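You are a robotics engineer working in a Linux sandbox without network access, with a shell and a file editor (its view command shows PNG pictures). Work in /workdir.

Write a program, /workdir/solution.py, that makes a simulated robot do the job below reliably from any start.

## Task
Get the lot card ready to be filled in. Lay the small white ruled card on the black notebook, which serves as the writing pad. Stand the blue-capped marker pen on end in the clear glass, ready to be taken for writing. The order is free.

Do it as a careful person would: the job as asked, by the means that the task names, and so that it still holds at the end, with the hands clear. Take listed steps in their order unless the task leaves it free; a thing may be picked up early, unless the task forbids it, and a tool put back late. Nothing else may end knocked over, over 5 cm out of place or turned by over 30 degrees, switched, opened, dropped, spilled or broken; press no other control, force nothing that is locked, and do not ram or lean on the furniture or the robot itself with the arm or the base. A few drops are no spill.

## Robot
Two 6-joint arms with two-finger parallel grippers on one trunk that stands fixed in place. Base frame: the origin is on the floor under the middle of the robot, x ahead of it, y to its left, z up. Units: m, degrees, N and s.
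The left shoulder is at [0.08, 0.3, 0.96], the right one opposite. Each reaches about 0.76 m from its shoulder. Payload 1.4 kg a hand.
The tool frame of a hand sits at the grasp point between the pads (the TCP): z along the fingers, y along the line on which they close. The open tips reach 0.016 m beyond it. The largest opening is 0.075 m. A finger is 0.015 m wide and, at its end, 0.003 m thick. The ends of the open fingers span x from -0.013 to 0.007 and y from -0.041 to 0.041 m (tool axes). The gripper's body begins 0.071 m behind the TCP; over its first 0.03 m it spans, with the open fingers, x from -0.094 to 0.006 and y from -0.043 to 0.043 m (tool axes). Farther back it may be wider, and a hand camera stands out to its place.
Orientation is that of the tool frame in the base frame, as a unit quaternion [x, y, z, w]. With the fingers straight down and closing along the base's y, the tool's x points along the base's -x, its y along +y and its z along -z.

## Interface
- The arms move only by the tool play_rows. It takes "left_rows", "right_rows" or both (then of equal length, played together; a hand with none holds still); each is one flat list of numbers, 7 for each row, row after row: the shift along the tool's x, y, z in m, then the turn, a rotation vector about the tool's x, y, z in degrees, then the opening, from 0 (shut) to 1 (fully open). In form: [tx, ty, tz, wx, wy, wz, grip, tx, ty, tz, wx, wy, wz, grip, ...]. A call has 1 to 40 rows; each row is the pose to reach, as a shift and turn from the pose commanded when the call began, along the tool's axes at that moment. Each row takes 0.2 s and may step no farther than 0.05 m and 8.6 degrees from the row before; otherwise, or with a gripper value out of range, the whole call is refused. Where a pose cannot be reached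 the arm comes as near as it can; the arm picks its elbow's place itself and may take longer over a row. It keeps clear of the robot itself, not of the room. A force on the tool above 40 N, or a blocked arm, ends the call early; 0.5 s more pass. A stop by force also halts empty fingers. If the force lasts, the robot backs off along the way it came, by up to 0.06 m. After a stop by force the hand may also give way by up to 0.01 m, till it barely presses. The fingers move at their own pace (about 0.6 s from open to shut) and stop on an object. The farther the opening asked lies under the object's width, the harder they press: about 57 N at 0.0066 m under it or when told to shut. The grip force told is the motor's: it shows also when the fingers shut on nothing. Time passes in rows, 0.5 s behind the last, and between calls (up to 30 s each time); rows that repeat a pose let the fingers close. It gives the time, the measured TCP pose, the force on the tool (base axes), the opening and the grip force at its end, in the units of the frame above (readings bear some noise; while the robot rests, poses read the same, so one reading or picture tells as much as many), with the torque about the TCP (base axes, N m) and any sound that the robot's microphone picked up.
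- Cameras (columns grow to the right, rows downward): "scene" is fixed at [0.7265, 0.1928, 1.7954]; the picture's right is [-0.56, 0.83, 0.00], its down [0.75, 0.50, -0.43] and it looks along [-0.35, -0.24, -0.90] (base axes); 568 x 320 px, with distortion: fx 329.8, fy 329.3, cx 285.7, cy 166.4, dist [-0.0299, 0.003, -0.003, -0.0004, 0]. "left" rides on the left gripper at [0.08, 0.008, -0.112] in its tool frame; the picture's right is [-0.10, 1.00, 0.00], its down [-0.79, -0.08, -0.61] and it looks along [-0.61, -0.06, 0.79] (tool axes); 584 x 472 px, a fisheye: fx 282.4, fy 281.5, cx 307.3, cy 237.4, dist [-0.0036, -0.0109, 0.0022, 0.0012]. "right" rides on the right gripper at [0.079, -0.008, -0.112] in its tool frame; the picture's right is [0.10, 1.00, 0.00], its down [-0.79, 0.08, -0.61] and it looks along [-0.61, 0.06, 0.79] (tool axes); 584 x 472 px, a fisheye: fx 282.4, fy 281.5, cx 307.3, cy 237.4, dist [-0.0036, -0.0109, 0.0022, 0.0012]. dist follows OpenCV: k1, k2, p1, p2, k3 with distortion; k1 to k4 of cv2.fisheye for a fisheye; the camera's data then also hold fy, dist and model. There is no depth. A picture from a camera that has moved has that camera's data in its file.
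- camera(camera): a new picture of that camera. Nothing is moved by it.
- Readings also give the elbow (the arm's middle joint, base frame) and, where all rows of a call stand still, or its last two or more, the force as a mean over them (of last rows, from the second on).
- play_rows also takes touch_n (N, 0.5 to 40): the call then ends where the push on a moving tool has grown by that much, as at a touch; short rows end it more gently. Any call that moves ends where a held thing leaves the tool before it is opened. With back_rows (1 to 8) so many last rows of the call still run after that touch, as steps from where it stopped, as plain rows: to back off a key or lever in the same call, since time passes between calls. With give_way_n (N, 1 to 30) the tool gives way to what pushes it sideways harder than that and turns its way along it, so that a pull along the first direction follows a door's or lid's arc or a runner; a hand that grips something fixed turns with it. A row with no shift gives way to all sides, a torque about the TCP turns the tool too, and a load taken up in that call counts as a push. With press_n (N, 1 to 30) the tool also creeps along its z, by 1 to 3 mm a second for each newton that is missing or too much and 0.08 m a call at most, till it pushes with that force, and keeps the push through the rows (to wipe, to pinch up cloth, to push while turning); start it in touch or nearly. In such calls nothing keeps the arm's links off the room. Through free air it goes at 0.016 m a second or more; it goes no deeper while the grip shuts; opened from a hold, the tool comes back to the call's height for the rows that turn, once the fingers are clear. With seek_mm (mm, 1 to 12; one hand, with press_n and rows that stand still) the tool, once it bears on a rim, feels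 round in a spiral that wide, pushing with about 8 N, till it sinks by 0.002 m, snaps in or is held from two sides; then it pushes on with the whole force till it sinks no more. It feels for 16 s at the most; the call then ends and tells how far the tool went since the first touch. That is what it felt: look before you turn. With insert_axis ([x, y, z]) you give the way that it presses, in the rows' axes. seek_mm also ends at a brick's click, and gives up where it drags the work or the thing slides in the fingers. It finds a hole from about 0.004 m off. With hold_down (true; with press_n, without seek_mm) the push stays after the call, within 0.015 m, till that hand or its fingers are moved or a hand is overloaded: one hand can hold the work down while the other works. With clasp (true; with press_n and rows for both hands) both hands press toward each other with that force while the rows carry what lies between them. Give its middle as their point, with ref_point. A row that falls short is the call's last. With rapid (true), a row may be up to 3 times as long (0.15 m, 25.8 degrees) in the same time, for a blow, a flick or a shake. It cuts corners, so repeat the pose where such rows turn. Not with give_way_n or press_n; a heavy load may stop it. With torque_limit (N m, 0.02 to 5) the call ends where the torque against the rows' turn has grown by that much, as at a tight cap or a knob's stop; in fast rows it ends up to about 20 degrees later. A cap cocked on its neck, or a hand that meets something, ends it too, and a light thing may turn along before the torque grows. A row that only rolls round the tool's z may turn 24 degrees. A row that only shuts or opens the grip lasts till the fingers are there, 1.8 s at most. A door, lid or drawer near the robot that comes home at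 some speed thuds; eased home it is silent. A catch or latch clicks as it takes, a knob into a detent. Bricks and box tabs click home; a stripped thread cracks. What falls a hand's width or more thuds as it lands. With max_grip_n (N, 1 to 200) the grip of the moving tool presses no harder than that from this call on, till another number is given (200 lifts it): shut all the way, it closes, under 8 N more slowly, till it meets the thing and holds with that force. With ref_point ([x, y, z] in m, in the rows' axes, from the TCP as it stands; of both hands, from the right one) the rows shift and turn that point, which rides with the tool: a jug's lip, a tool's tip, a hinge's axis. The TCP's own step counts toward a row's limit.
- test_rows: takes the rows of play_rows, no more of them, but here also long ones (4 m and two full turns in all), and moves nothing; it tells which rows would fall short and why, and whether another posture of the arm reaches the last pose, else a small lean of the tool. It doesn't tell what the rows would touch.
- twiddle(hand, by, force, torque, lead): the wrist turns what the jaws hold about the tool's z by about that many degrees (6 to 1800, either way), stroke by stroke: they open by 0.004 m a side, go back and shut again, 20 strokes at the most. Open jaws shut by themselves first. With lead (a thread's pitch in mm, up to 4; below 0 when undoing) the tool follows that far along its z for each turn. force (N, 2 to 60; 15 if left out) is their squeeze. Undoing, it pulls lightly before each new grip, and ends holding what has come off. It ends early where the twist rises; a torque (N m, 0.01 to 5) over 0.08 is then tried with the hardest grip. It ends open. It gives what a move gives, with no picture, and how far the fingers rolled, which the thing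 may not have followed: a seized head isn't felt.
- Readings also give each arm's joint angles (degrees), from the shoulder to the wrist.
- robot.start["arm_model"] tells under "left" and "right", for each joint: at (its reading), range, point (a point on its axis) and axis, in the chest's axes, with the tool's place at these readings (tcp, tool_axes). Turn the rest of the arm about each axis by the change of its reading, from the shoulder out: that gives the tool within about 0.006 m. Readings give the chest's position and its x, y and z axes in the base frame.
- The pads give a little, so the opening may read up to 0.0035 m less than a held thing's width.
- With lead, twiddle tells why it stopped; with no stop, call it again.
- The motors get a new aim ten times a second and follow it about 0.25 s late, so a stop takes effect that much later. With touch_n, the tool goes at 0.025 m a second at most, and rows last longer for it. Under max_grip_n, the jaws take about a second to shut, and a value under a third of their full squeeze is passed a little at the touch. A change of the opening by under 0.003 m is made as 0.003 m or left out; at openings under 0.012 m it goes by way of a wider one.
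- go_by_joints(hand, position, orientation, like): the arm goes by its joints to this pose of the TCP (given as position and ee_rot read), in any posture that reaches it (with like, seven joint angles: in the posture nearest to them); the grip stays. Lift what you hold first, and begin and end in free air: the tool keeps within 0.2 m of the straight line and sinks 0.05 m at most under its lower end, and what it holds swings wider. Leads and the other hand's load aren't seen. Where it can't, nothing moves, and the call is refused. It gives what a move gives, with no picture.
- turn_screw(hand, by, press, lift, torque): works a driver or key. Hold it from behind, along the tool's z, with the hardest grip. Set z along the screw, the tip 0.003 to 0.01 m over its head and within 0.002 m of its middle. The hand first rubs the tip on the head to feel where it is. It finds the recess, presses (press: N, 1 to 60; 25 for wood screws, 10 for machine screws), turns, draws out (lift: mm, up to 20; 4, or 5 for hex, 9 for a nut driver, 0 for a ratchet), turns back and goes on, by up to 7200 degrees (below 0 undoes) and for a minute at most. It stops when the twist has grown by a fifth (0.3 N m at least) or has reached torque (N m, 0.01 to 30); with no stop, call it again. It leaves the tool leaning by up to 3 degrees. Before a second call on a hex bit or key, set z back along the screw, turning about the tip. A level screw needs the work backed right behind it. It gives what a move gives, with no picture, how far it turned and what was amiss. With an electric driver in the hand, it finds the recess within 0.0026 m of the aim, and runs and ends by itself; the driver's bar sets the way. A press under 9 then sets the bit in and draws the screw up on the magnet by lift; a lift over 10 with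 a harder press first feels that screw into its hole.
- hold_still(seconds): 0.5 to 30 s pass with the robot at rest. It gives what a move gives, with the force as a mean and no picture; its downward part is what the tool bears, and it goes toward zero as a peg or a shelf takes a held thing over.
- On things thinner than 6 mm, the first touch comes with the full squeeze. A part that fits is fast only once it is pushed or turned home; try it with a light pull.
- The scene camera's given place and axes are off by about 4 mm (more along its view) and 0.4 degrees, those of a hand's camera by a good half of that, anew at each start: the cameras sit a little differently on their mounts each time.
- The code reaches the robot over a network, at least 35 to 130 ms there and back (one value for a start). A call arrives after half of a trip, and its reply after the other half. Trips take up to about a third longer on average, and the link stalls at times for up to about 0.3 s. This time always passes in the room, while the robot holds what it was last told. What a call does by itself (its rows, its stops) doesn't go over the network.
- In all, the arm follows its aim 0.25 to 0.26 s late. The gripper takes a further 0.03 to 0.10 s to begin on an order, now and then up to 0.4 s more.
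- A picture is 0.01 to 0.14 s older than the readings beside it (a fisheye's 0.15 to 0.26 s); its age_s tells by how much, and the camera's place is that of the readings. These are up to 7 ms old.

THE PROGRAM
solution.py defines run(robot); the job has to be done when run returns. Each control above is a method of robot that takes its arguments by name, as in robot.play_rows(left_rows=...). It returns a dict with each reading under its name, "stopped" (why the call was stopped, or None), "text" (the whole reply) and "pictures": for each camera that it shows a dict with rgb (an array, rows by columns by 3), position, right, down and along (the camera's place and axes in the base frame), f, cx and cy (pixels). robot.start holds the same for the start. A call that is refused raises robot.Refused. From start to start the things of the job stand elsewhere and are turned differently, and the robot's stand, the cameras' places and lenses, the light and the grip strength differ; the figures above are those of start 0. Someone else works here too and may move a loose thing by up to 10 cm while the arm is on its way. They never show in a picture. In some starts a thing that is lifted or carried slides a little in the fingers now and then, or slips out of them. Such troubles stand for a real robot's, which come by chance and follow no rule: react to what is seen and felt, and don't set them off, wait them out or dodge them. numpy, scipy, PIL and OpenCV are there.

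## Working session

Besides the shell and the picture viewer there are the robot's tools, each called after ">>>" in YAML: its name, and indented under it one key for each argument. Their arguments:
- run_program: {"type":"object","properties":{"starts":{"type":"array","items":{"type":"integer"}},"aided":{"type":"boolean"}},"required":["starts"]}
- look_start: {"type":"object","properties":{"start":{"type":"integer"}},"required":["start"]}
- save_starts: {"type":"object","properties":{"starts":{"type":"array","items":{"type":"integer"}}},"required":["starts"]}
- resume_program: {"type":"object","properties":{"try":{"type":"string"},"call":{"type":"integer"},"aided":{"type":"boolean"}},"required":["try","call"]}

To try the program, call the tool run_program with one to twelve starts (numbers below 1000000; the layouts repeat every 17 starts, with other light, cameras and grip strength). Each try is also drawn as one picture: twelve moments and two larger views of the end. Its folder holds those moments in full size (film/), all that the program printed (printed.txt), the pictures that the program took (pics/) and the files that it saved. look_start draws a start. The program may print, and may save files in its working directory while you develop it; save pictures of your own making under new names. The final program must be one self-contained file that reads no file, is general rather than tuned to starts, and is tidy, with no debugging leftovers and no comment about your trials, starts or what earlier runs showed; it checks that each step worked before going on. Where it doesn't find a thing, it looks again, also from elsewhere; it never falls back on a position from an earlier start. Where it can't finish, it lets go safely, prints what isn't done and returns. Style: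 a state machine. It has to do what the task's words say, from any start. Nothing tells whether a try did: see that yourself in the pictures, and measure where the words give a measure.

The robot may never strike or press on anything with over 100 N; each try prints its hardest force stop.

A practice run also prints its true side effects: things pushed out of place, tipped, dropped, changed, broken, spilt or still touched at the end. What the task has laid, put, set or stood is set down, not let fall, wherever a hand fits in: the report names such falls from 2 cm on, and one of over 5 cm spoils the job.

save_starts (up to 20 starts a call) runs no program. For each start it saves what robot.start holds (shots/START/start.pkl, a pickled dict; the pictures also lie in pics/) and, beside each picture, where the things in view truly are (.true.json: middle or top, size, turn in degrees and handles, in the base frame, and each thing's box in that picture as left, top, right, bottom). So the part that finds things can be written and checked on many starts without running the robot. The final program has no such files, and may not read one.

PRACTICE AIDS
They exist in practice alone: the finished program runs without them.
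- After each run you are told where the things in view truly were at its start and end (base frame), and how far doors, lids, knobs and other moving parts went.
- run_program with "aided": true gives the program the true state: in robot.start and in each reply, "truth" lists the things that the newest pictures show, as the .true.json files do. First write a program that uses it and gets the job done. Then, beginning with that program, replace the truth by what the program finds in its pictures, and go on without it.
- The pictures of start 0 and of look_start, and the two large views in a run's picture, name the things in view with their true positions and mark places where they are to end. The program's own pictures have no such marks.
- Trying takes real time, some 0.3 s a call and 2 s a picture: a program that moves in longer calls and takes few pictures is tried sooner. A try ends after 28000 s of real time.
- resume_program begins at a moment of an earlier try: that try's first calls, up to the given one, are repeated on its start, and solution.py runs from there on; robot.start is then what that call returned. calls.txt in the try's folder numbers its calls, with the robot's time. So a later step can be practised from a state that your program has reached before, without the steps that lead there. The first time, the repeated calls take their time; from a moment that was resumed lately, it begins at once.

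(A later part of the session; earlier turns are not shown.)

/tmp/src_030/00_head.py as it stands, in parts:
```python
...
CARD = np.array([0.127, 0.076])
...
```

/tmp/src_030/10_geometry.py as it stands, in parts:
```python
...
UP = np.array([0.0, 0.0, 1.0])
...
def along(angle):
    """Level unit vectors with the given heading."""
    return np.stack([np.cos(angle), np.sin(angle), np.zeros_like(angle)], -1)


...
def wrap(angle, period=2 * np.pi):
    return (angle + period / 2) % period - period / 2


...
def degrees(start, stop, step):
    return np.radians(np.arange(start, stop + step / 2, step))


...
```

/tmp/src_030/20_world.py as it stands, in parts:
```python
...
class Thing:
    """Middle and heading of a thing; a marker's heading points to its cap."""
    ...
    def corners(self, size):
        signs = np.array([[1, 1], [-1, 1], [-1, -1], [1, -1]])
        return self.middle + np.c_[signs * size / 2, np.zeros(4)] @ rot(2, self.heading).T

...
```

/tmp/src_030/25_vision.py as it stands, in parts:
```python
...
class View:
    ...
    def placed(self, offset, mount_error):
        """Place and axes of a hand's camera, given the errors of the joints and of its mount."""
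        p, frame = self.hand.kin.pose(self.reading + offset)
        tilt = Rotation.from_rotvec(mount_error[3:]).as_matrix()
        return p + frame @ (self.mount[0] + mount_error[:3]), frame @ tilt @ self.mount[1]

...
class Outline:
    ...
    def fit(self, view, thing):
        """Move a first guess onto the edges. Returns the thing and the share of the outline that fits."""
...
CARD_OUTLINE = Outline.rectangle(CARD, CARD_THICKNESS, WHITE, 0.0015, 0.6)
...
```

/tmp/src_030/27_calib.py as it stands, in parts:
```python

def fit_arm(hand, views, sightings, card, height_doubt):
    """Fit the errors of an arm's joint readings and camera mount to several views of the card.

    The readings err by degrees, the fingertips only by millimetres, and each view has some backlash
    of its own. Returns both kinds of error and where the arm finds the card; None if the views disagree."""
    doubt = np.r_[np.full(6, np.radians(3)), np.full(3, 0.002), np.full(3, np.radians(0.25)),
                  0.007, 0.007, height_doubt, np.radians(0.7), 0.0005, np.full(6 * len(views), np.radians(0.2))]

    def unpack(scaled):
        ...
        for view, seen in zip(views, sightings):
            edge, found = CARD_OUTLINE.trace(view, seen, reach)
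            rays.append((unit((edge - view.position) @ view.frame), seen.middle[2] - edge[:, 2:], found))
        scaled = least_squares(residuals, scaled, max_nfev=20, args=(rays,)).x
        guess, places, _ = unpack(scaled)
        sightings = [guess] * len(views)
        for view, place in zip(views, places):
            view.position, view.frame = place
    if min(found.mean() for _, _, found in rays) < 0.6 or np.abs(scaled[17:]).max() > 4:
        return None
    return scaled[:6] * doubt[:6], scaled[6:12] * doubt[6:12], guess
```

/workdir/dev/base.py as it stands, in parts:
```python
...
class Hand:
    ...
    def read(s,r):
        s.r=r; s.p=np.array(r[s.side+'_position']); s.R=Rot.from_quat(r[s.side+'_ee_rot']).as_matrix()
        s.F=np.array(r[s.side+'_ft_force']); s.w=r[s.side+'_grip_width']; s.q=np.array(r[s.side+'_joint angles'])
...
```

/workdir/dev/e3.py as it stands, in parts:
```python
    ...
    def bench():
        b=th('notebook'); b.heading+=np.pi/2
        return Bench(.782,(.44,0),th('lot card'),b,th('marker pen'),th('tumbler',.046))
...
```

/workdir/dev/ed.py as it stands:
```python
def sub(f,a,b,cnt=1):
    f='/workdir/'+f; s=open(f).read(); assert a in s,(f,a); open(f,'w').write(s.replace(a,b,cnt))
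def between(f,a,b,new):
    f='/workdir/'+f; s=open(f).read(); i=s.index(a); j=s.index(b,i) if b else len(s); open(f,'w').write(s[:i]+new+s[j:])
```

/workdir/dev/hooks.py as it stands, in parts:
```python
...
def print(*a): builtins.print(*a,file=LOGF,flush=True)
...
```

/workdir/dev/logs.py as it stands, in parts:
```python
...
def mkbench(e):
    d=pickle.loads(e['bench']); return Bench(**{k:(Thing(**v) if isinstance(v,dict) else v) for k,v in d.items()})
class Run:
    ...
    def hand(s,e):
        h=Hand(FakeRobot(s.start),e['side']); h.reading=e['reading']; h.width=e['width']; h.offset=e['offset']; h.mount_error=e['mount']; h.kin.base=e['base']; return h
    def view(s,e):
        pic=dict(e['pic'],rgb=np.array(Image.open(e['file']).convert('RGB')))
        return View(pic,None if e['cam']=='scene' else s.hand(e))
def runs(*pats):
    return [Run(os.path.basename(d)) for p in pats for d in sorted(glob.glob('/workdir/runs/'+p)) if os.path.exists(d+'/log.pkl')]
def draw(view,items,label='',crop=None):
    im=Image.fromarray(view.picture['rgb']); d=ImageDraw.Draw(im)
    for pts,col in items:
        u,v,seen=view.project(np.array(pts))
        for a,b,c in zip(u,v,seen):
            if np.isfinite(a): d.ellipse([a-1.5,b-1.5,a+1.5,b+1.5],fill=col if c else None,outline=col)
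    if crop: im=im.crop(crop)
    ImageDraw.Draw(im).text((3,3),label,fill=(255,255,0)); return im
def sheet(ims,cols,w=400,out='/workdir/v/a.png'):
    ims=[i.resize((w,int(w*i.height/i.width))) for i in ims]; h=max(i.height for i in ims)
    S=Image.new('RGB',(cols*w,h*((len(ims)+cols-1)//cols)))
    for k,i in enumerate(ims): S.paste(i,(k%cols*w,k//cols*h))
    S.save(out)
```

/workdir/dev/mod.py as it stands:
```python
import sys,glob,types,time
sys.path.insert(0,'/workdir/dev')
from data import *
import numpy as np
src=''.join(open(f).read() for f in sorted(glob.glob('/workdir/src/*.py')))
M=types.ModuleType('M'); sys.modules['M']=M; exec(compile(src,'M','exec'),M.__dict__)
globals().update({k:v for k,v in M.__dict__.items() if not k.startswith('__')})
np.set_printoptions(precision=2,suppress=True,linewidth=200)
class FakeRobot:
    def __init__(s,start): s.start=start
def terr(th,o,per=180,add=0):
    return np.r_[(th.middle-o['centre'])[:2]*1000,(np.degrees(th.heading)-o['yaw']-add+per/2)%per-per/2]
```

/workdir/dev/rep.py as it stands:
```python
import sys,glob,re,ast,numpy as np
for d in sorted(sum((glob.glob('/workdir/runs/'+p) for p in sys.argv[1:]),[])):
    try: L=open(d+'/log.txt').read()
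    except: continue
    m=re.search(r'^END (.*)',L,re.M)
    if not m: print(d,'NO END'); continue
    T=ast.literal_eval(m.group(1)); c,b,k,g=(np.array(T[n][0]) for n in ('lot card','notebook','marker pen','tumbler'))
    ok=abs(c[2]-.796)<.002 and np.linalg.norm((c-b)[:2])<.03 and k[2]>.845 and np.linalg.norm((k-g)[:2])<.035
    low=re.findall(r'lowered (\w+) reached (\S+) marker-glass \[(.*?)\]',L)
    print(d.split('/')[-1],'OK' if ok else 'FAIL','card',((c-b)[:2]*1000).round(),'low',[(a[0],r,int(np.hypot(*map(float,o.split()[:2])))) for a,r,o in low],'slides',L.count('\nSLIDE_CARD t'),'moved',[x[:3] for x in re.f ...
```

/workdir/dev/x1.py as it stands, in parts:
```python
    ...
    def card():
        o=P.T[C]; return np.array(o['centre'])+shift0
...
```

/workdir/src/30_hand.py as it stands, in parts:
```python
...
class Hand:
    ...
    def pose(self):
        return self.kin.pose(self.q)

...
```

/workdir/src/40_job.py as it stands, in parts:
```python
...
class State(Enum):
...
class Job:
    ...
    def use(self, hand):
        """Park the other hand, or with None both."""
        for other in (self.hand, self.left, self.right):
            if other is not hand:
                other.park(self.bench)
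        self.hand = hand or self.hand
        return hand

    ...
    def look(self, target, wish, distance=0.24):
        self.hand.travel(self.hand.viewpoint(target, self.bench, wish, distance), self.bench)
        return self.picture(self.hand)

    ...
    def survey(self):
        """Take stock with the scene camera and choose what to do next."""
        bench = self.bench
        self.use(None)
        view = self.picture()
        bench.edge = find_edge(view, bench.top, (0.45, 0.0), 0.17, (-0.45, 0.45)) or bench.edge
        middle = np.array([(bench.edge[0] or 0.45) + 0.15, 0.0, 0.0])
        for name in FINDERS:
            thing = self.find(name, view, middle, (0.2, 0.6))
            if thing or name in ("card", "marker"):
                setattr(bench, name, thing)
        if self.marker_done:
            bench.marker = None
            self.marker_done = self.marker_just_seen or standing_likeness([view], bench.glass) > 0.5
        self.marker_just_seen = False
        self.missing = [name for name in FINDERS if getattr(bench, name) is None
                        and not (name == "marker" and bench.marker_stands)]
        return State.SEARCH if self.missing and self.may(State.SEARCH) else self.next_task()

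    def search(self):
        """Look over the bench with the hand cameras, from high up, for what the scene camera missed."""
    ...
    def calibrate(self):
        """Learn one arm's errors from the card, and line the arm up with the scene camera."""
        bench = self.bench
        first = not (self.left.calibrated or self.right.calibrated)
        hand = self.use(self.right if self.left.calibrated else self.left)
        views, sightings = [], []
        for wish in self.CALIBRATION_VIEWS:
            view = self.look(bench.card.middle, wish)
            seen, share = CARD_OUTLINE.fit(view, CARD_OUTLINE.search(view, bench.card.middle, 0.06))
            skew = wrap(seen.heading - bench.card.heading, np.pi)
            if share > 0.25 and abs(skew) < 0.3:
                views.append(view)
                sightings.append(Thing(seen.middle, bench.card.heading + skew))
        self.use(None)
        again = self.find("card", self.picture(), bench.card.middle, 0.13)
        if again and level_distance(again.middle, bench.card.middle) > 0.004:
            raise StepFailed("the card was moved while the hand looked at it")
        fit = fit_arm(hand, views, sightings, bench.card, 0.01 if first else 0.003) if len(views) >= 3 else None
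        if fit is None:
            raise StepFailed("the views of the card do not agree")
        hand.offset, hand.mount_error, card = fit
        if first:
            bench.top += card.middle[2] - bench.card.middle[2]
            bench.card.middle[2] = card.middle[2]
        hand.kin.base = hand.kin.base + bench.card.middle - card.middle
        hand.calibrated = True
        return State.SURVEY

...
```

>>> run_program:
  starts: [3,12,11,8,4,7]
  aided: true

```text
start 3: the program ran to its end; ended at 266 s after 150 calls; force stops 0; side effects: none; picture: runs/031_start3/film.png
truly, at the start (base frame, m): lot card middle [0.588, 0.018, 0.783], turned 21.0 degrees; notebook middle [0.57, 0.29, 0.788], turned 174.0 degrees; marker pen middle [0.635, -0.192, 0.791], turned -78.0 degrees; tumbler middle [0.559, -0.382, 0.828], turned -100.0 degrees; paper offcut middle [0.763, 0.318, 0.787], turned -89.0 degrees; paper offcut middle [0.752, 0.373, 0.785], turned -90.0 degrees; paper offcut middle [0.773, 0.38, 0.787], turned -90.0 degrees; long paper trimming middle [0.786, 0.36, 0.792], its own corners [[0.718, 0.416, 0.79], [0.75, 0.37, 0.796], [0.86, 0.31, 0.785], [0.729, 0.425, 0.789]], 100% lying open; paper offcut middle [0.77, 0.416, 0.809], turned -99.0 degrees; paper offcut middle [0.796, 0.295, 0.785], turned -86.0 degrees; large carrier bag middle [0.575, -0.657, 0.782], its own corners [[0.455, -0.5, 0.782], [0.455, -0.82, 0.782], [0.695, -0.82, 0.782], [0.695, -0.5, 0.784]], 100% lying open; paper offcut middle [0.801, 0.337, 0.787], turned -90.0 degrees; paper offcut middle [0.784, 0.374, 0.789], turned -89.0 degrees; paper offcut middle [0.766, 0.429, 0.784], turned -90.0 degrees
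truly, at the end (base frame, m): lot card middle [0.561, 0.289, 0.796], turned 71.0 degrees; notebook middle [0.569, 0.289, 0.788], turned 174.0 degrees; marker pen middle [0.539, -0.43, 0.861], turned 175.0 degrees; tumbler middle [0.536, -0.434, 0.828], turned -104.0 degrees; large carrier bag middle [0.575, -0.657, 0.782], its own corners [[0.455, -0.5, 0.782], [0.455, -0.82, 0.782], [0.695, -0.82, 0.782], [0.695, -0.5, 0.784]], 100% lying open; kitchen scale middle [0.58, 0.84, 0.791], turned -90.0 degrees
truly, parts that move: kitchen scale tare button slides from 0 (shut) to 2 (open) mm: -0 at the start, -0 to -0 on the way, -0 at the end
3x TAKE_MARKER: the fingers are not at the end of the marker

start 12: the program ran to its end; ended at 446 s after 220 calls; force stops 0; side effects: none; picture: runs/031_start12/film.png
truly, at the start (base frame, m): lot card middle [0.624, -0.043, 0.783], turned -52.0 degrees; notebook middle [0.634, 0.215, 0.788], turned 104.0 degrees; marker pen middle [0.639, -0.217, 0.791], turned -167.0 degrees; tumbler middle [0.687, -0.338, 0.828], turned -14.0 degrees; paper offcut middle [0.802, 0.323, 0.785], turned -90.0 degrees; paper offcut middle [0.813, 0.268, 0.787], turned -89.0 degrees; paper offcut middle [0.823, 0.33, 0.787], turned -90.0 degrees; paper offcut middle [0.82, 0.366, 0.809], turned -99.0 degrees; paper offcut middle [0.816, 0.379, 0.784], turned -90.0 degrees; long paper trimming middle [0.836, 0.31, 0.792], its own corners [[0.768, 0.366, 0.79], [0.8, 0.32, 0.796], [0.91, 0.26, 0.785], [0.779, 0.375, 0.789]], 100% lying open
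truly, at the end (base frame, m): lot card middle [0.632, 0.221, 0.796], turned 7.0 degrees; notebook middle [0.634, 0.215, 0.788], turned 104.0 degrees; marker pen middle [0.639, -0.217, 0.791], turned -167.0 degrees; tumbler middle [0.687, -0.338, 0.828], turned -14.0 degrees; large carrier bag middle [0.625, -0.707, 0.782], its own corners [[0.505, -0.55, 0.782], [0.505, -0.87, 0.782], [0.745, -0.87, 0.782], [0.745, -0.55, 0.784]], 100% lying open
truly, parts that move: kitchen scale tare button slides from 0 (shut) to 2 (open) mm: -0 at the start, -0 to -0 on the way, -0 at the end
10x INSPECT_GLASS: the glass is not where it was seen; 5x CALIBRATE: the views of the card do not agree; 2x TAKE_MARKER: the marker cannot be taken as it lies; 2x SLIDE_CARD: the fingertip is not on the card; 1x Not done: the marker does not stand in the glass.

start 11: the program ran to its end; ended at 202 s after 113 calls; force stops 0; side effects: none; picture: runs/031_start11/film.png
truly, at the start (base frame, m): lot card middle [0.595, 0.131, 0.783], turned -137.0 degrees; notebook middle [0.534, 0.393, 0.788], turned 104.0 degrees; marker pen middle [0.579, 0.001, 0.791], turned -15.0 degrees; tumbler middle [0.504, -0.316, 0.828], turned 48.0 degrees; paper offcut middle [0.763, 0.318, 0.787], turned -89.0 degrees; paper offcut middle [0.752, 0.373, 0.785], turned -90.0 degrees; paper offcut middle [0.773, 0.38, 0.787], turned -90.0 degrees; long paper trimming middle [0.786, 0.36, 0.792], its own corners [[0.718, 0.416, 0.79], [0.75, 0.37, 0.796], [0.86, 0.31, 0.785], [0.729, 0.425, 0.789]], 100% lying open; paper offcut middle [0.796, 0.295, 0.785], turned -86.0 degrees; paper offcut middle [0.77, 0.416, 0.809], turned -99.0 degrees; paper offcut middle [0.801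, 0.337, 0.787], turned -90.0 degrees; large carrier bag middle [0.575, -0.657, 0.782], its own corners [[0.455, -0.5, 0.782], [0.455, -0.82, 0.782], [0.695, -0.82, 0.782], [0.695, -0.5, 0.784]], 100% lying open; paper offcut middle [0.784, 0.374, 0.789], turned -89.0 degrees; paper offcut middle [0.766, 0.429, 0.784], turned -90.0 degrees
truly, at the end (base frame, m): lot card middle [0.537, 0.401, 0.796], turned -168.0 degrees; notebook middle [0.533, 0.393, 0.788], turned 104.0 degrees; marker pen middle [0.495, -0.301, 0.855], turned -63.0 degrees; tumbler middle [0.504, -0.316, 0.828], turned 48.0 degrees; large carrier bag middle [0.575, -0.657, 0.782], its own corners [[0.455, -0.5, 0.782], [0.455, -0.82, 0.782], [0.695, -0.82, 0.782], [0.695, -0.5, 0.784]], 100% lying open
truly, parts that move: kitchen scale tare button slides from 0 (shut) to 2 (open) mm: -0 at the start, -0 to -0 on the way, -0 at the end
1x    >> 63.9 stopped in row 7 (right hand): the held thing left the tool; 1x TAKE_MARKER: right hand: stopped in row 7 (right hand): the held thing; 1x TAKE_MARKER: the fingers are not at the end of the marker

start 8: the program ran to its end; ended at 155 s after 85 calls; force stops 0; side effects: none; picture: runs/031_start8/film.png
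truly, at the start (base frame, m): lot card middle [0.614, 0.027, 0.783], turned -72.0 degrees; notebook middle [0.594, 0.245, 0.788], turned 27.0 degrees; marker pen middle [0.594, -0.129, 0.791], turned 50.0 degrees; tumbler middle [0.542, -0.272, 0.828], turned -140.0 degrees; paper offcut middle [0.813, 0.318, 0.787], turned -89.0 degrees; paper offcut middle [0.802, 0.373, 0.785], turned -90.0 degrees; large carrier bag middle [0.625, -0.657, 0.782], its own corners [[0.505, -0.5, 0.782], [0.505, -0.82, 0.782], [0.745, -0.82, 0.782], [0.745, -0.5, 0.784]], 100% lying open; paper offcut middle [0.823, 0.38, 0.787], turned -90.0 degrees
truly, at the end (base frame, m): lot card middle [0.596, 0.244, 0.796], turned -69.0 degrees; notebook middle [0.594, 0.245, 0.788], turned 27.0 degrees; marker pen middle [0.54, -0.27, 0.861], turned 28.0 degrees; tumbler middle [0.542, -0.272, 0.828], turned -140.0 degrees; large carrier bag middle [0.625, -0.657, 0.782], its own corners [[0.505, -0.5, 0.782], [0.505, -0.82, 0.782], [0.745, -0.82, 0.782], [0.745, -0.5, 0.784]], 100% lying open
truly, parts that move: kitchen scale tare button slides from 0 (shut) to 2 (open) mm: -0 at the start, -0 to -0 on the way, -0 at the end

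start 4: the program ran to its end; ended at 202 s after 115 calls; force stops 0; side effects: none; picture: runs/031_start4/film.png
truly, at the start (base frame, m): lot card middle [0.573, 0.104, 0.783], turned 77.0 degrees; notebook middle [0.539, 0.405, 0.788], turned -171.0 degrees; marker pen middle [0.584, -0.124, 0.791], turned -97.0 degrees; tumbler middle [0.515, -0.385, 0.828], turned -62.0 degrees; paper offcut middle [0.763, 0.318, 0.787], turned -89.0 degrees; paper offcut middle [0.752, 0.373, 0.785], turned -90.0 degrees; paper offcut middle [0.773, 0.38, 0.787], turned -90.0 degrees; long paper trimming middle [0.786, 0.36, 0.792], its own corners [[0.718, 0.416, 0.79], [0.75, 0.37, 0.796], [0.86, 0.31, 0.785], [0.729, 0.425, 0.789]], 100% lying open; paper offcut middle [0.796, 0.295, 0.785], turned -86.0 degrees; paper offcut middle [0.77, 0.416, 0.809], turned -99.0 degrees; paper offcut middle [0.801, 0.337, 0.787], turned -90.0 degrees; paper offcut middle [0.784, 0.374, 0.789], turned -89.0 degrees; paper offcut middle [0.766, 0.429, 0.784], turned -90.0 degrees; large carrier bag middle [0.575, -0.657, 0.782], its own corners [[0.455, -0.5, 0.782], [0.455, -0.82, 0.782], [0.695, -0.82, 0.782], [0.695, -0.5, 0.784]], 100% lying open
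truly, at the end (base frame, m): lot card middle [0.541, 0.398, 0.796], turned 105.0 degrees; notebook middle [0.539, 0.405, 0.788], turned -171.0 degrees; marker pen middle [0.515, -0.389, 0.861], turned -16.0 degrees; tumbler middle [0.515, -0.385, 0.828], turned -62.0 degrees; kitchen scale tare button middle [0.494, 0.785, 0.801], slid to -0.0 (shut 0.0, open 0.002); large carrier bag middle [0.575, -0.657, 0.782], its own corners [[0.455, -0.5, 0.782], [0.455, -0.82, 0.782], [0.695, -0.82, 0.782], [0.695, -0.5, 0.784]], 100% lying open; kitchen scale middle [0.58, 0.84, 0.791], turned -90.0 degrees
truly, parts that move: kitchen scale tare button slides from 0 (shut) to 2 (open) mm: -0 at the start, -0 to -0 on the way, -0 at the end
1x TAKE_MARKER: the fingers are not at the end of the marker

start 7: the program ran to its end; ended at 176 s after 94 calls; force stops 0; side effects: none; picture: runs/031_start7/film.png
truly, at the start (base frame, m): lot card middle [0.53, 0.071, 0.783], turned 95.0 degrees; notebook middle [0.531, 0.262, 0.788], turned -60.0 degrees; marker pen middle [0.563, -0.082, 0.791], turned -32.0 degrees; tumbler middle [0.567, -0.326, 0.828], turned -134.0 degrees; paper offcut middle [0.763, 0.318, 0.787], turned -89.0 degrees; paper offcut middle [0.752, 0.373, 0.785], turned -90.0 degrees; paper offcut middle [0.773, 0.38, 0.787], turned -90.0 degrees; long paper trimming middle [0.786, 0.36, 0.792], its own corners [[0.718, 0.416, 0.79], [0.75, 0.37, 0.796], [0.86, 0.31, 0.785], [0.729, 0.425, 0.789]], 100% lying open; paper offcut middle [0.796, 0.295, 0.785], turned -86.0 degrees; paper offcut middle [0.77, 0.416, 0.809], turned -99.0 degrees; paper offcut middle [0.801, 0.337, 0.787], turned -90.0 degrees; paper offcut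 middle [0.784, 0.374, 0.789], turned -89.0 degrees; paper offcut middle [0.766, 0.429, 0.784], turned -90.0 degrees; large carrier bag middle [0.575, -0.657, 0.782], its own corners [[0.455, -0.5, 0.782], [0.455, -0.82, 0.782], [0.695, -0.82, 0.782], [0.695, -0.5, 0.784]], 100% lying open
truly, at the end (base frame, m): lot card middle [0.531, 0.258, 0.796], turned 122.0 degrees; notebook middle [0.531, 0.262, 0.788], turned -60.0 degrees; marker pen middle [0.568, -0.311, 0.861], turned 96.0 degrees; tumbler middle [0.567, -0.326, 0.828], turned -134.0 degrees; large carrier bag middle [0.575, -0.657, 0.782], its own corners [[0.455, -0.5, 0.782], [0.455, -0.82, 0.782], [0.695, -0.82, 0.782], [0.695, -0.5, 0.784]], 100% lying open; kitchen scale middle [0.58, 0.84, 0.791], turned -90.0 degrees
truly, parts that move: kitchen scale tare button slides from 0 (shut) to 2 (open) mm: -0 at the start, -0 to -0 on the way, -0 at the end
```

```bash
cd /workdir && python dev/rep.py '031*'; for d in runs/031*; do echo $d; sed -n '/^TAKE_MARKER t/,/lowered True/p' $d/log.txt | grep -v "^SURVEY\|^INSPECT\|standing\|^RECOVER\|glass stays"| cut -c1-130 | head -24; done
```

```text
031_start11 OK card [4. 8.] low [('T', '8', 8)] slides 1 moved ['mar', 'lot', 'mar', 'mar', 'mar', 'lot', 'lot']
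031_start12 FAIL card [-2.  6.] low [] slides 4 moved ['lot', 'lot', 'lot']
031_start3 OK card [-8.  0.] low [('T', '2', 2)] slides 1 moved ['tum', 'mar', 'mar', 'mar', 'mar', 'lot', 'lot']
031_start4 OK card [ 2. -7.] low [('T', '-12', 6)] slides 2 moved ['mar', 'mar', 'lot', 'lot']
031_start7 OK card [ 0. -4.] low [('T', '10', 11)] slides 2 moved ['mar', 'lot', 'lot']
031_start8 OK card [ 2. -1.] low [('T', '-4', 2)] slides 1 moved ['mar', 'lot']
runs/031_start11
TAKE_MARKER t=51 call 27 c[-7  3] b[-7  4] m[-8  4] g[-9  3]
    [moved marker pen t=61.5] [ 0. 31.  2.] to [579.  32. 793.] 24.0 67 tcp dist 59
    [held marker pen t=63.9] [-19.8  -0.6  64.7] tilt 72
   >> 63.9 stopped in row 7 (right hand): the held thing left the tool; the commanded pose is now the measured one
TAKE_MARKER: right hand: stopped in row 7 (right hand): the held thing left the tool; the commanded pose is now the measured one
    [held marker pen t=66.8] [  8.8  -1.2 116. ] tilt 72
TAKE_MARKER t=76 call 41 c[-7  3] b[-7  5] m[-9  2] g[-8  3]
    [moved lot card t=87.0] [-23.  26.   0.] to [572. 157. 783.] -165.0 0 tcp dist 146
    [moved marker pen t=87.0] [-27.  46.   2.] to [547.  76. 794.] 74.0 90 tcp dist 62
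TAKE_MARKER: the fingers are not at the end of the marker
TAKE_MARKER t=101 call 55 c[-7  3] b[-7  5] m[-8  0] g[-9  3]
    [moved marker pen t=111.9] [ 31. -15.  -1.] to [579.  60. 792.] 33.0 56 tcp dist 49
    [held marker pen t=114.8] [-29.2  -0.6  51.2] tilt 52
    hold mid [-29.9   0.   36.8] ang -50 butt moved 6.7
STAND_MARKER t=115 call 64 c[-8  4] b[-7  5] m- g[-9  3]
    hold mid [-29.9   0.   36.8] ang -50 butt moved 0.0
    lowered True reached 8 marker-glass [ 2. -8. 34.] tilt 95 lean 0
runs/031_start12
TAKE_MARKER t=198 call 99 c[ 5 -1] b[6 0] m[ 5 -2] g[54  9]
TAKE_MARKER: the marker cannot be taken as it lies
TAKE_MARKER t=269 call 133 c[ 5 -1] b[6 0] m[ 5 -2] g[27  7]
TAKE_MARKER: the marker cannot be taken as it lies
SLIDE_CARD t=345 call 169 c[ 5 -1] b[6 0] m[ 5 -2] g[ 3 -1]
    [moved lot card t=351.0] [-42. -67.   0.] to [ 582. -110.  783.] -51.0 0 tcp dist 76
SLIDE_CARD: the fingertip is not on the card
SLIDE_CARD t=361 call 176 c[ 5 -2] b[6 0] m[ 5 -2] g[ 3 -1]
    [moved lot card t=368.2] [2. 0. 8.] to [ 584. -110.  791.] -51.0 8 tcp dist 60
SLIDE_CARD: the fingertip is not on the card
    [moved lot card t=369.5] [ 0.  0. -5.] to [ 584. -110.  786.] -51.0 4 tcp dist 58
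SLIDE_CARD t=376 call 183 c[ 5 -2] b[6 0] m[ 5 -2] g[ 3 -1]
    pressed: y -99 depth 86 tip 115 inside 9 c[ 8 10]  right tilt 22 roll 85
    pressed: y -102 depth 89 tip 100 inside 14 c[8 8]  right tilt 25 roll 85
SLIDE_CARD t=388 call 190 c[7 7] b[6 0] m[ 5 -2] g[ 3 -1]
    [moved lot card t=392.1] [4. 1. 3.] to [ 587. -108.  786.] -51.0 4 tcp dist 55
    pressed: y -94 depth 86 tip 119 inside 12 c[ 7 14]  right tilt 22 roll 85
    [moved lot card t=394.4] [-31.  -1.  -3.] to [ 556. -109.  783.] -52.0 0 tcp dist 44
    pressed: y -97 depth 64 tip 83 inside 19 c[ 5 12]  right tilt 25 roll 87
    pressed: y -99 depth 37 tip 42 inside 16 c[ 8 10]  right tilt 24 roll 88
    pressed: y -98 depth 25 tip 30 inside 16 c[ 7 11]  right tilt 25 roll 88
TAKE_CARD t=401 call 201 c[ 6 11] b[6 0] m[ 5 -2] g[ 3 -1]
    [moved lot card t=423.1] [0. 1. 8.] to [ 517. -108.  791.] -56.0 7 tcp dist 57
    [held lot card t=427.1] [-14.   -0.2  57. ] tilt 20
runs/031_start3
TAKE_MARKER t=53 call 27 c[-6 -9] b[ -7 -13] m[-4 -6] g[-7 -7]
    [moved marker pen t=68.0] [33.  7.  1.] to [ 668. -185.  792.] -119.0 34 tcp dist 56
TAKE_MARKER: the fingers are not at the end of the marker
TAKE_MARKER t=82 call 44 c[-6 -9] b[ -7 -12] m[-4 -6] g[-7 -7]
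    [moved marker pen t=95.2] [ 38. -21.   1.] to [ 706. -206.  793.] -159.0 76 tcp dist 59
TAKE_MARKER: the fingers are not at the end of the marker
TAKE_MARKER t=108 call 60 c[-6 -9] b[ -7 -12] m[-6 -7] g[-7 -7]
    [moved marker pen t=122.4] [ 21. -45.   0.] to [ 727. -251.  792.] 165.0 108 tcp dist 69
TAKE_MARKER: the fingers are not at the end of the marker
TAKE_MARKER t=135 call 77 c[-6 -9] b[ -7 -13] m[-5 -4] g[-8 -7]
    [moved marker pen t=149.2] [ 6. 33.  0.] to [ 734. -218.  792.] -156.0 107 tcp dist 60
    [held marker pen t=152.2] [-43.3  -4.7  45.6] tilt 108
    hold mid [-43.9   0.   51. ] ang -46 cap moved 12.7
STAND_MARKER t=152 call 89 c[-6 -9] b[ -7 -13] m- g[-8 -7]
    hold mid [-30.6   0.   51.8] ang -37 cap moved 22.6
    [held marker pen t=168.6] [-41.4   2.2  43.2] tilt 98
    hold mid [-40.6   0.   45.7] ang -47 cap moved 23.9
    [held marker pen t=178.7] [-41.6  -1.8  47.3] tilt 89
    hold mid [-40.6   0.   45.7] ang -47 cap moved 0.0
    lowered True reached 2 marker-glass [ 2.  2. 34.] tilt 89 lean 0
runs/031_start4
TAKE_MARKER t=52 call 27 c[-8 -9] b[ -9 -13] m[-5 -8] g[-8 -7]
    [moved marker pen t=68.4] [39. -8.  1.] to [ 623. -132.  792.] -138.0 2 tcp dist 61
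TAKE_MARKER: the fingers are not at the end of the marker
TAKE_MARKER t=82 call 43 c[-8 -9] b[ -9 -13] m[-5 -9] g[-8 -7]
    [moved marker pen t=93.2] [ 22. -31.   2.] to [ 645. -163.  793.] -177.0 73 tcp dist 56
    [held marker pen t=96.2] [-49.3  -5.5  26.7] tilt 73
    hold mid [-55.1  -0.   35.5] ang -65 cap moved 8.1
STAND_MARKER t=96 call 53 c[-8 -9] b[ -9 -13] m- g[-8 -7]
    [held marker pen t=102.2] [-48.6   0.9  21.4] tilt 90
    hold mid [-54.6  -0.   31.9] ang -65 cap moved 3.6
    lowered True reached -12 marker-glass [-2. -6. 34.] tilt 92 lean 0
runs/031_start7
TAKE_MARKER t=52 call 27 c[ -1 -10] b[ -1 -13] m[ 0 -8] g[-3 -8]
    [moved marker pen t=63.2] [ 9. 27.  2.] to [572. -55. 793.] 7.0 38 tcp dist 47
    [held marker pen t=66.1] [-36.7  -5.6  39.2] tilt 35
    hold mid [-29.4  -0.   31.6] ang -56 butt moved 22.7
STAND_MARKER t=66 call 36 c[ -1 -10] b[ -1 -13] m- g[-3 -8]
    [held marker pen t=71.4] [-35.4   0.8  41.3] tilt 87
    hold mid [-32.7  -0.   26.7] ang -65 butt moved 16.5
    [held marker pen t=76.8] [-35.   -5.7  38.6] tilt 37
    [held marker pen t=82.4] [-36.9  -0.1  35.9] tilt 93
    hold mid [-34.  -0.  24.] ang -65 butt moved 3.0
    lowered True reached 10 marker-glass [ 1. 11. 34.] tilt 94 lean 5
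runs/031_start8
TAKE_MARKER t=53 call 27 c[-5 -4] b[-3 -5] m[-6 -3] g[-7 -4]
    [moved marker pen t=63.6] [ 28. -23.  -1.] to [ 622. -152.  790.] 9.0 37 tcp dist 55
    [held marker pen t=66.5] [-52.9  -0.3  33. ] tilt 37
    hold mid [-51.8   0.   35.6] ang -65 butt moved 6.7
STAND_MARKER t=66 call 37 c[-5 -4] b[-3 -5] m- g[-7 -4]
    [held marker pen t=72.4] [-47.8  -2.9  34.5] tilt 90
    hold mid [-52.4   0.   34.2] ang -65 butt moved 1.5
    lowered True reached -4 marker-glass [-2.  2. 34.] tilt 91 lean 0
```

```bash
cd /workdir && head -40 runs/031_start12/log.txt | cut -c1-150; cat dev/t_cal2.py | cut -c1-250; cat dev/t_show.py | cut -c1-250
```

```text
SURVEY t=0 call 0 c- b- m- g-
CALIBRATE t=6 call 3 c[ 5 -2] b[6 2] m[ 6 -4] g[ 4 -3]
    shift [ 5.3 -1.8  5.8]
SURVEY t=27 call 13 c[ 5 -2] b[6 2] m[ 6 -4] g[ 4 -3]
CALIBRATE t=27 call 14 c[ 5 -1] b[6 0] m[ 5 -2] g[ 3 -1]
CALIBRATE: the views of the card do not agree
RECOVER t=48 call 24 c[ 5 -1] b[6 0] m[ 5 -2] g[ 3 -1]
SURVEY t=48 call 24 c[ 5 -1] b[6 0] m[ 5 -2] g[ 3 -1]
CALIBRATE t=48 call 25 c[ 5 -1] b[6 0] m[ 5 -2] g[ 3 -1]
CALIBRATE: the views of the card do not agree
RECOVER t=70 call 35 c[ 5 -1] b[6 0] m[ 5 -2] g[ 3 -1]
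SURVEY t=70 call 35 c[ 5 -1] b[6 0] m[ 5 -2] g[ 3 -1]
CALIBRATE t=70 call 36 c[ 5 -1] b[6 0] m[ 5 -2] g[ 3 -1]
CALIBRATE: the views of the card do not agree
RECOVER t=91 call 46 c[ 5 -1] b[6 0] m[ 5 -2] g[ 3 -1]
SURVEY t=91 call 46 c[ 5 -1] b[6 0] m[ 5 -2] g[ 3 -1]
CALIBRATE t=91 call 47 c[ 5 -1] b[6 0] m[ 5 -2] g[ 3 -1]
CALIBRATE: the views of the card do not agree
RECOVER t=113 call 57 c[ 5 -1] b[6 0] m[ 5 -2] g[ 3 -1]
SURVEY t=113 call 57 c[ 5 -1] b[6 0] m[ 5 -2] g[ 3 -1]
CALIBRATE t=113 call 58 c[ 5 -1] b[6 0] m[ 5 -2] g[ 3 -1]
CALIBRATE: the views of the card do not agree
RECOVER t=134 call 68 c[ 5 -1] b[6 0] m[ 5 -2] g[ 3 -1]
SURVEY t=134 call 68 c[ 5 -1] b[6 0] m[ 5 -2] g[ 3 -1]
INSPECT_GLASS t=134 call 69 c[ 5 -1] b[6 0] m[ 5 -2] g[ 3 -1]
INSPECT_GLASS: the glass is not where it was seen
RECOVER t=147 call 75 c[ 5 -1] b[6 0] m[ 5 -2] g-
SURVEY t=147 call 75 c[ 5 -1] b[6 0] m[ 5 -2] g-
INSPECT_GLASS t=152 call 77 c[ 5 -1] b[6 0] m[ 5 -2] g[ 3 -1]
INSPECT_GLASS: the glass is not where it was seen
RECOVER t=164 call 83 c[ 5 -1] b[6 0] m[ 5 -2] g-
SURVEY t=164 call 83 c[ 5 -1] b[6 0] m[ 5 -2] g-
INSPECT_GLASS t=169 call 85 c[ 5 -1] b[6 0] m[ 5 -2] g[ 3 -1]
INSPECT_GLASS: the glass is not where it was seen
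RECOVER t=181 call 91 c[ 5 -1] b[6 0] m[ 5 -2] g-
SURVEY t=181 call 91 c[ 5 -1] b[6 0] m[ 5 -2] g-
INSPECT_GLASS t=186 call 93 c[ 5 -1] b[6 0] m[ 5 -2] g[ 3 -1]
    standing 1 0.00
TAKE_MARKER t=198 call 99 c[ 5 -1] b[6 0] m[ 5 -2] g[54  9]
TAKE_MARKER: the marker cannot be taken as it lies
from mod import *
TC=pickle.load(open('dev/true_cal.pkl','rb'))
DATA={d:loadrun(d) for d in runs()}
def go(sub,verbose=False):
  E=[]
  for d,L in DATA.items():
    rob=FakeRobot(L[0]); top=.78
    v=View(L[1]['pictures']['scene']); card,_=CARD_OUTLINE.find(v,np.array([.58,0,.7815]),(.2,.55))
    for side,rs,td in (('left',L[2:6],.01),('right',L[6:10],.002)):
        if (d,side) not in TC: continue
        h=Hand(rob,side); views=[];edges=[]; t0=time.time()
        for r in [rs[i] for i in sub]:
            h.reading=r['q']; v=View(r['pictures'][side],h); c,s=CARD_OUTLINE.find(v,card.middle,.06)
            if abs(wrap(c.heading-card.heading))>1.57: c.heading+=np.pi
            views.append(v); edges.append(c)
        h.offset,h.mount_error,top,c,mis=calibrate(h,views,edges,card,top,td)
        do=h.offset-TC[d,side][:6]; sg=1 if side=='left' else -1
        q=h.kin.joints(np.array([.52,.1*sg,.8]),aim(-.4*sg,.5)); a,b=h.kin.pose(q+h.offset),h.kin.pose(q+TC[d,side][:6])
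        e=np.r_[top*1000-782,terr(c,r['all']['lot card']),(a[0]-b[0])*1000,(a[0]-b[0])[2]*1000-(top*1000-782),np.degrees(Rotation.from_matrix(a[1]@b[1].T).magnitude())]; e=np.r_[e,e[4:6]-e[1:3]]; E.append(e)
        if verbose: print(d[-7:],side[0],np.degrees(do).round(1),e.round(1),'mis %.1f %d'%mis,end=' ')
        if side=='left' and verbose: print()
    if verbose and (d,'right') in TC:
        r=L[10]; h.reading=r['q']; v=View(r['pictures'][side],h); m,s=MARKER_OUTLINE.find(v,np.r_[r['all']['marker pen']['centre'][:2],top+.009],.12)
        print('m',terr(m,r['all']['marker pen'],360).round(1),'%.2f'%s,end=' ')
        r=L[11]; h.reading=r['q']; v=View(r['pictures'][side],h); m,s=find_rim(v,np.r_[r['all']['tumbler']['centre'][:2],top+.092],.12)
        print('g',terr(m,r['all']['tumbler'])[:2].round(1),'%.2f'%s)
  print(sub,'rms',np.sqrt((np.array(E)**2).mean(0)),'max',np.abs(E).max(0))

base=open('src/27_calib.py').read()
for name,rep in (('base',[]),('edge.6',[('/ 0.0003','/ 0.0006')]),('edge1',[('/ 0.0003','/ 0.001')]),('edge.6 slack.3',[('/ 0.0003','/ 0.0006'),('np.radians(0.2))]','np.radians(0.3))]')]),('edge.6 scene4',[('/ 0.0003','/ 0.0006'),('0.007, 0.007','0.0
    t=base
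    for a,b in rep: assert a in t; t=t.replace(a,b)
    exec(t,M.__dict__); calibrate=M.calibrate; print(name)
    for sub in ([0,1,2,3],[0,1,3]): go(sub)
from logs import *
r=Run(sys.argv[1]); a,b=int(sys.argv[2]),int(sys.argv[3]); ims=[]; np.set_printoptions(precision=0)
for e in r.log:
    if a<=e['n']<=b:
        v=r.view(e); h=r.hand(e); p,R=h.pose; B=mkbench(e); it=[]
        if B.marker: it.append((B.marker.middle+np.outer(np.linspace(-.5,.5,8)*MARKER_LENGTH,along(B.marker.heading)),(0,255,0)))
        if B.glass: it.append((B.glass.middle+GLASS_RADIUS*Rim.SPOKES[::2],(255,255,0)))
        if B.card: it.append((B.card.corners(CARD),(0,255,255)))
        if B.book: it.append((B.book.corners(BOOK),(255,0,255)))
        print(e['n'],e['cam'],e['state'],'p',p*1000,'q',np.degrees(h.q),'w %.4f'%h.width,'top %.0f'%(B.top*1000),{k[:4]:(np.array(e['T'][k]['centre'])*1000,e['T'][k]['tilt']) for k in sys.argv[4:] if k in e['T']})
        ims.append(draw(v,it,'%d %s'%(e['n'],e['state'])))
sheet(ims[:12],min(4,len(ims)),400 if len(ims)>3 else 530)
```

```bash
cd /workdir/dev && cat > t_cal3.py <<'EOF'
from logs import *
np.set_printoptions(precision=1)
r=Run(sys.argv[1]); a,b=int(sys.argv[2]),int(sys.argv[3]); ims=[]; views=[]; ss=[]
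for e in r.log:
    if a<=e['n']<=b and e['cam']!='scene':
        v=r.view(e); h=v.hand; B=mkbench(e)
        seen,share=CARD_OUTLINE.fit(v,CARD_OUTLINE.search(v,B.card.middle,.06)); skew=wrap(seen.heading-B.card.heading,np.pi)
        print(e['n'],'share %.2f skew %.1f'%(share,np.degrees(skew)),(seen.middle-B.card.middle)*1000,np.degrees(h.q))
        ims.append(draw(v,[(seen.corners(CARD),(0,255,0)),(B.card.corners(CARD),(0,255,255))],str(e['n'])))
        if share>.25 and abs(skew)<.3: views.append(v); ss.append(Thing(seen.middle,B.card.heading+skew))
src2=open('/workdir/src/27_calib.py').read().replace('    if min(found.mean()','    print([round(f.mean(),2) for _,_,f in rays],scaled[:17],np.abs(scaled[17:]).max())\n    if min(found.mean()')
exec(src2,M.__dict__); print(M.fit_arm(views[0].hand,views,ss,B.card,.003))
sheet(ims,4,400)
EOF
python t_cal3.py 031_start12 14 24
```

```text
16 share 0.46 skew 1.0 [37.5  5.9  0. ] [ 28.6  29.6  84.3  34.7 106.3  94.9]
18 share 0.50 skew 4.0 [17.2 24.5  0. ] [15.5 48.2 54.2 45.6 73.9  6.1]
20 share 0.50 skew 2.6 [ 9.3 38.7  0. ] [ 30.1  44.7  61.2  44.6  93.  -54.8]
22 share 0.62 skew 3.0 [29.  21.3  0. ] [24.1 52.8 42.3 54.6 89.9 -0.1]
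[np.float64(0.5), np.float64(0.79), np.float64(0.46), np.float64(0.5)] [-0.6  1.1 -1.3  1.5 -1.   0.1 -0.5  0.5  0.6 -0.2  0.4 -0.2 -2.1  0.5  0.4 -0.8  0.2] 1.9701088483487192
None
```

View /workdir/v/a.png

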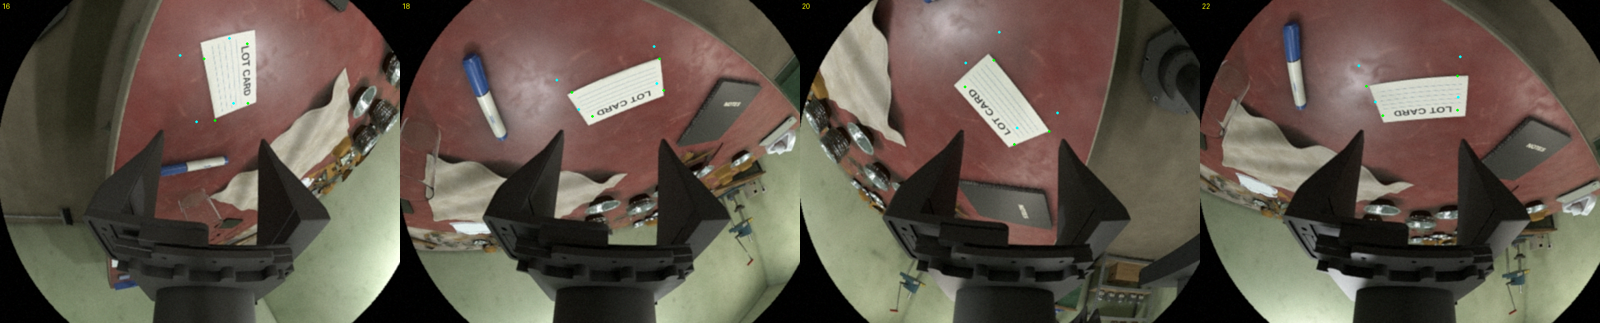

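```bash
cd /workdir && cat > /tmp/e5.py <<'EOF'
from ed import *
sub('src/27_calib.py','''def fit_arm(''','''def sight_card(view, card):
    """The card in the view of an arm whose errors are not yet known, so that it may seem higher or lower; or None."""
    headings = card.heading + degrees(-15, 15, 5)
    fits = [CARD_OUTLINE.fit(view, CARD_OUTLINE.search(view, card.middle + lift * UP, 0.08, headings))
            for lift in np.linspace(-0.045, 0.045, 7)]
    seen, share = max(fits, key=lambda fit: fit[1])
    return seen if share > 0.3 else None


def fit_arm(''')
between('src/40_job.py','''            seen, share = CARD_OUTLINE.fit(view, CARD_OUTLINE.search(view, bench.card.middle, 0.06))''','''        self.use(None)
        again''','''            seen = sight_card(view, bench.card)
            if seen:
                views.append(view)
                sightings.append(seen)
''')
EOF
PYTHONPATH=dev python /tmp/e5.py; cd dev; cat > t_cal4.py <<'EOF'
from logs import *
np.set_printoptions(precision=1)
def old(view,card):
    seen,share=CARD_OUTLINE.fit(view,CARD_OUTLINE.search(view,card.middle,.06)); skew=wrap(seen.heading-card.heading,np.pi)
    return Thing(seen.middle,card.heading+skew) if share>.25 and abs(skew)<.3 else None
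def sets(*pats):
    for r in runs(*pats):
        L=[e for e in r.log if e['state']=='CALIBRATE' and e['cam']!='scene'][:8]
        for k in (0,4):
            if len(L)>=k+4: yield r,L[k:k+4]
def cal(r,es,sight,extra):
    B=mkbench(es[0]); views=[];ss=[]
    for e in es:
        v=r.view(e); v.reading=v.reading+extra; v.position,v.frame=v.placed(np.zeros(6),np.zeros(6)); s=sight(v,B.card)
        if s: views.append(v); ss.append(s)
    if len(views)<3: return None
    return M.fit_arm(views[0].hand,views,ss,B.card,.01 if es[0]['side']=='left' else .003)
if __name__=='__main__':
  offs=[]
  for r,es in sets(*sys.argv[1:]):
    t0=time.time(); a=cal(r,es,old,0); t1=time.time(); b=cal(r,es,sight_card,0); t2=time.time()
    if b: offs.append(np.degrees(b[0]))
    if a is None or b is None or np.abs(a[0]-b[0]).max()>np.radians(.4): print(r.name,es[0]['side'],a and np.degrees(a[0]),b and np.degrees(b[0]),'%.1f %.1f'%(t1-t0,t2-t1),flush=True)
  print(len(offs),np.std(offs,0),np.abs(offs).max(0),'%.1f %.1f'%(t1-t0,t2-t1))
EOF
export OMP_NUM_THREADS=1; (timeout 570 python t_cal4.py '031*' '030*' '022*' > /tmp/c1.txt 2>&1 & timeout 570 python t_cal4.py '029*' '028*' '025*' > /tmp/c2.txt 2>&1; wait); cat /tmp/c1.txt /tmp/c2.txt
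```

```text
031_start12 right None [-1.1  4.4 -5.6  7.8 -1.2  0.7] 0.9 0.9
022_start27 left None [ 0.2  1.  -1.   1.6  0.6 -2.4] 0.6 0.8
54 [0.6 1.5 1.9 2.6 1.4 1.5] [1.8 4.4 5.7 7.9 5.  4.2] 0.6 0.8
68 [0.6 1.2 1.5 2.1 1.3 1.9] [2.1 4.6 5.8 7.8 4.8 4.7] 0.6 0.9
```

```bash
cd /workdir/dev; cat > t_cal5.py <<'EOF'
from t_cal4 import *
n=bad=0
for r,es in sets(*sys.argv[1:]):
    b=cal(r,es,sight_card,0)
    if not b: print(r.name,'base fails'); continue
    h=r.hand(es[0]); tip=lambda o: h.kin.pose(h.home+o)
    ang=np.degrees(Rotation.from_matrix(tip(b[0])[1]@tip(0)[1].T).magnitude())
    extra=-b[0]*(11/ang-1) if ang>3 else None
    if extra is None: continue
    c=cal(r,es,sight_card,extra); n+=1
    if c is None or np.abs(c[0]+extra-b[0]).max()>np.radians(1): bad+=1; print(r.name,es[0]['side'],'%.1f'%ang,np.degrees(b[0]-extra),c and np.degrees(c[0]),flush=True)
print(n,bad)
EOF
export OMP_NUM_THREADS=1; (timeout 570 python t_cal5.py '031*' '030*' '022*' > /tmp/c1.txt 2>&1 & timeout 570 python t_cal5.py '029*' '028*' '025*' > /tmp/c2.txt 2>&1; wait); cat /tmp/c1.txt /tmp/c2.txt
```

```text
031_start12 right 7.0 [-1.7  7.  -8.9 12.3 -2.   1. ] None
030_start63 right 7.1 [-1.2  6.9 -8.9 12.3 -1.7  2.1] None
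022_start28 left 3.4 [ 3.5 -4.5  4.8 -8.   7.4  1. ] [ 3.2 -5.2  6.4 -8.7  7.   0.5]
25 3
029_start54 left 3.4 [  2.2  -6.7   7.4 -10.9   3.7   0.6] [  1.9  -7.4   8.9 -11.5   3.5   0.3]
028_start37 left 3.3 [  0.8  -7.3   7.9 -11.4   2.2  -0.1] [  0.8  -7.7   9.2 -11.8   2.   -0.3]
028_start46 right 7.0 [-2.1  7.2 -9.  12.2 -2.4  0.5] None
025_start25 right 4.1 [ 1.1 -0.4  0.6  1.9  2.3 -9.4] [ 1.6  0.5 -0.4  2.1  2.5 -8.9]
26 4
```

```bash
cd /workdir && cat > /tmp/e6.py <<'EOF'
from ed import *
sub('src/27_calib.py','card.middle + lift * UP, 0.08, headings))\n            for lift in np.linspace(-0.045, 0.045, 7)]','card.middle + lift * UP, 0.1, headings))\n            for lift in np.linspace(-0.06, 0.06, 9)]')
sub('src/40_job.py','''        for wish in self.CALIBRATION_VIEWS:
            view = self.look(bench.card.middle, wish)
''','''        retries = self.visits[State.CALIBRATE] - 1 - (not first)
        for wish in self.CALIBRATION_VIEWS:
            view = self.look(bench.card.middle, np.add(wish, (0, 0, 15 * retries)), 0.24 + 0.02 * retries)
''')
EOF
PYTHONPATH=dev python /tmp/e6.py; cd dev; python t_cal5.py '031_start12' '030_start63' '028_start46'; python t_cal4.py '031*' '022*'; cat > t_sk.py <<'EOF'
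from logs import *
np.set_printoptions(precision=0)
for r in runs(*sys.argv[1:]):
    for k,e in enumerate(r.log):
        if e['state']=='TAKE_MARKER' and e['cam']!='scene' and e['hold'] is None and .01<e['width']<.025 and 'marker pen' in e['T']:
            h=r.hand(e); p,F=h.pose; T=e['T']['marker pen']; B=mkbench(e); ax=along(np.radians(T['yaw'])); mid=np.array(T['centre'])+r.shift
            d=(mid-p)@ax; sk=np.degrees(wrap(np.radians(T['yaw'])-B.marker.heading,np.pi)); way=ax*np.sign(d)
            print(r.name,'skew %.0f'%sk,'ahead %.0f'%(abs(d)*1000-47.5),'slope %.0f'%np.degrees(np.arcsin(F[:,2]@way)),'bank %.0f'%np.degrees(np.arcsin(F[2,1])),'z %.0f'%(1000*(p[2]-B.top)),'w %.1f'%(1000*e['width']))
EOF
python t_sk.py '031*' '030*'
```

```text
3 0
031_start12 right None [-1.1  4.4 -5.6  7.8 -1.2  0.7] 0.9 0.9
022_start27 left None [ 0.2  1.  -1.   1.6  0.6 -2.4] 0.6 0.9
30 [0.6 1.4 1.7 2.4 1.4 1.6] [1.8 4.4 5.6 7.8 4.7 4.2] 0.6 0.9
031_start11 skew 38 ahead 6 slope 30 bank -0 z 15 w 15.5
031_start11 skew 48 ahead 27 slope 30 bank 0 z 15 w 15.8
031_start11 skew -41 ahead 9 slope 41 bank -0 z 15 w 15.5
031_start3 skew -42 ahead 15 slope 40 bank -3 z 14 w 16.8
031_start3 skew -41 ahead 17 slope 36 bank -1 z 15 w 16.5
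031_start3 skew -37 ahead 32 slope 35 bank -0 z 15 w 16.2
031_start3 skew 38 ahead 16 slope 41 bank -1 z 15 w 16.5
031_start4 skew -41 ahead 15 slope 25 bank 0 z 13 w 19.2
031_start4 skew -39 ahead 8 slope 25 bank -0 z 14 w 16.6
031_start7 skew 38 ahead 3 slope 26 bank -0 z 16 w 15.7
031_start8 skew -41 ahead 14 slope 25 bank -0 z 15 w 15.5
030_start60 skew 1 ahead 8 slope 26 bank -5 z 19 w 19.4
030_start61 skew 1 ahead 2 slope 46 bank -0 z 13 w 19.3
030_start62 skew 0 ahead 4 slope 35 bank -0 z 14 w 15.6
030_start62 skew -0 ahead 3 slope 25 bank -0 z 13 w 15.6
030_start63 skew 1 ahead 11 slope 30 bank -0 z 11 w 18.9
030_start64 skew -1 ahead 4 slope 26 bank -0 z 16 w 15.6
030_start65 skew 0 ahead 1 slope 0 bank -10 z 17 w 18.9
030_start66 skew 1 ahead 9 slope 25 bank -1 z 14 w 18.0
030_start67 skew -1 ahead 4 slope 5 bank 5 z 10 w 18.9
030_start68 skew -0 ahead 2 slope 0 bank -15 z 18 w 15.5
030_start68 skew 0 ahead 3 slope -0 bank -16 z 20 w 15.5
030_start69 skew 2 ahead 1 slope 41 bank 0 z 15 w 19.4
030_start70 skew -0 ahead 4 slope 25 bank -0 z 14 w 15.7
030_start71 skew -1 ahead -1 slope -0 bank -20 z 19 w 15.6
```

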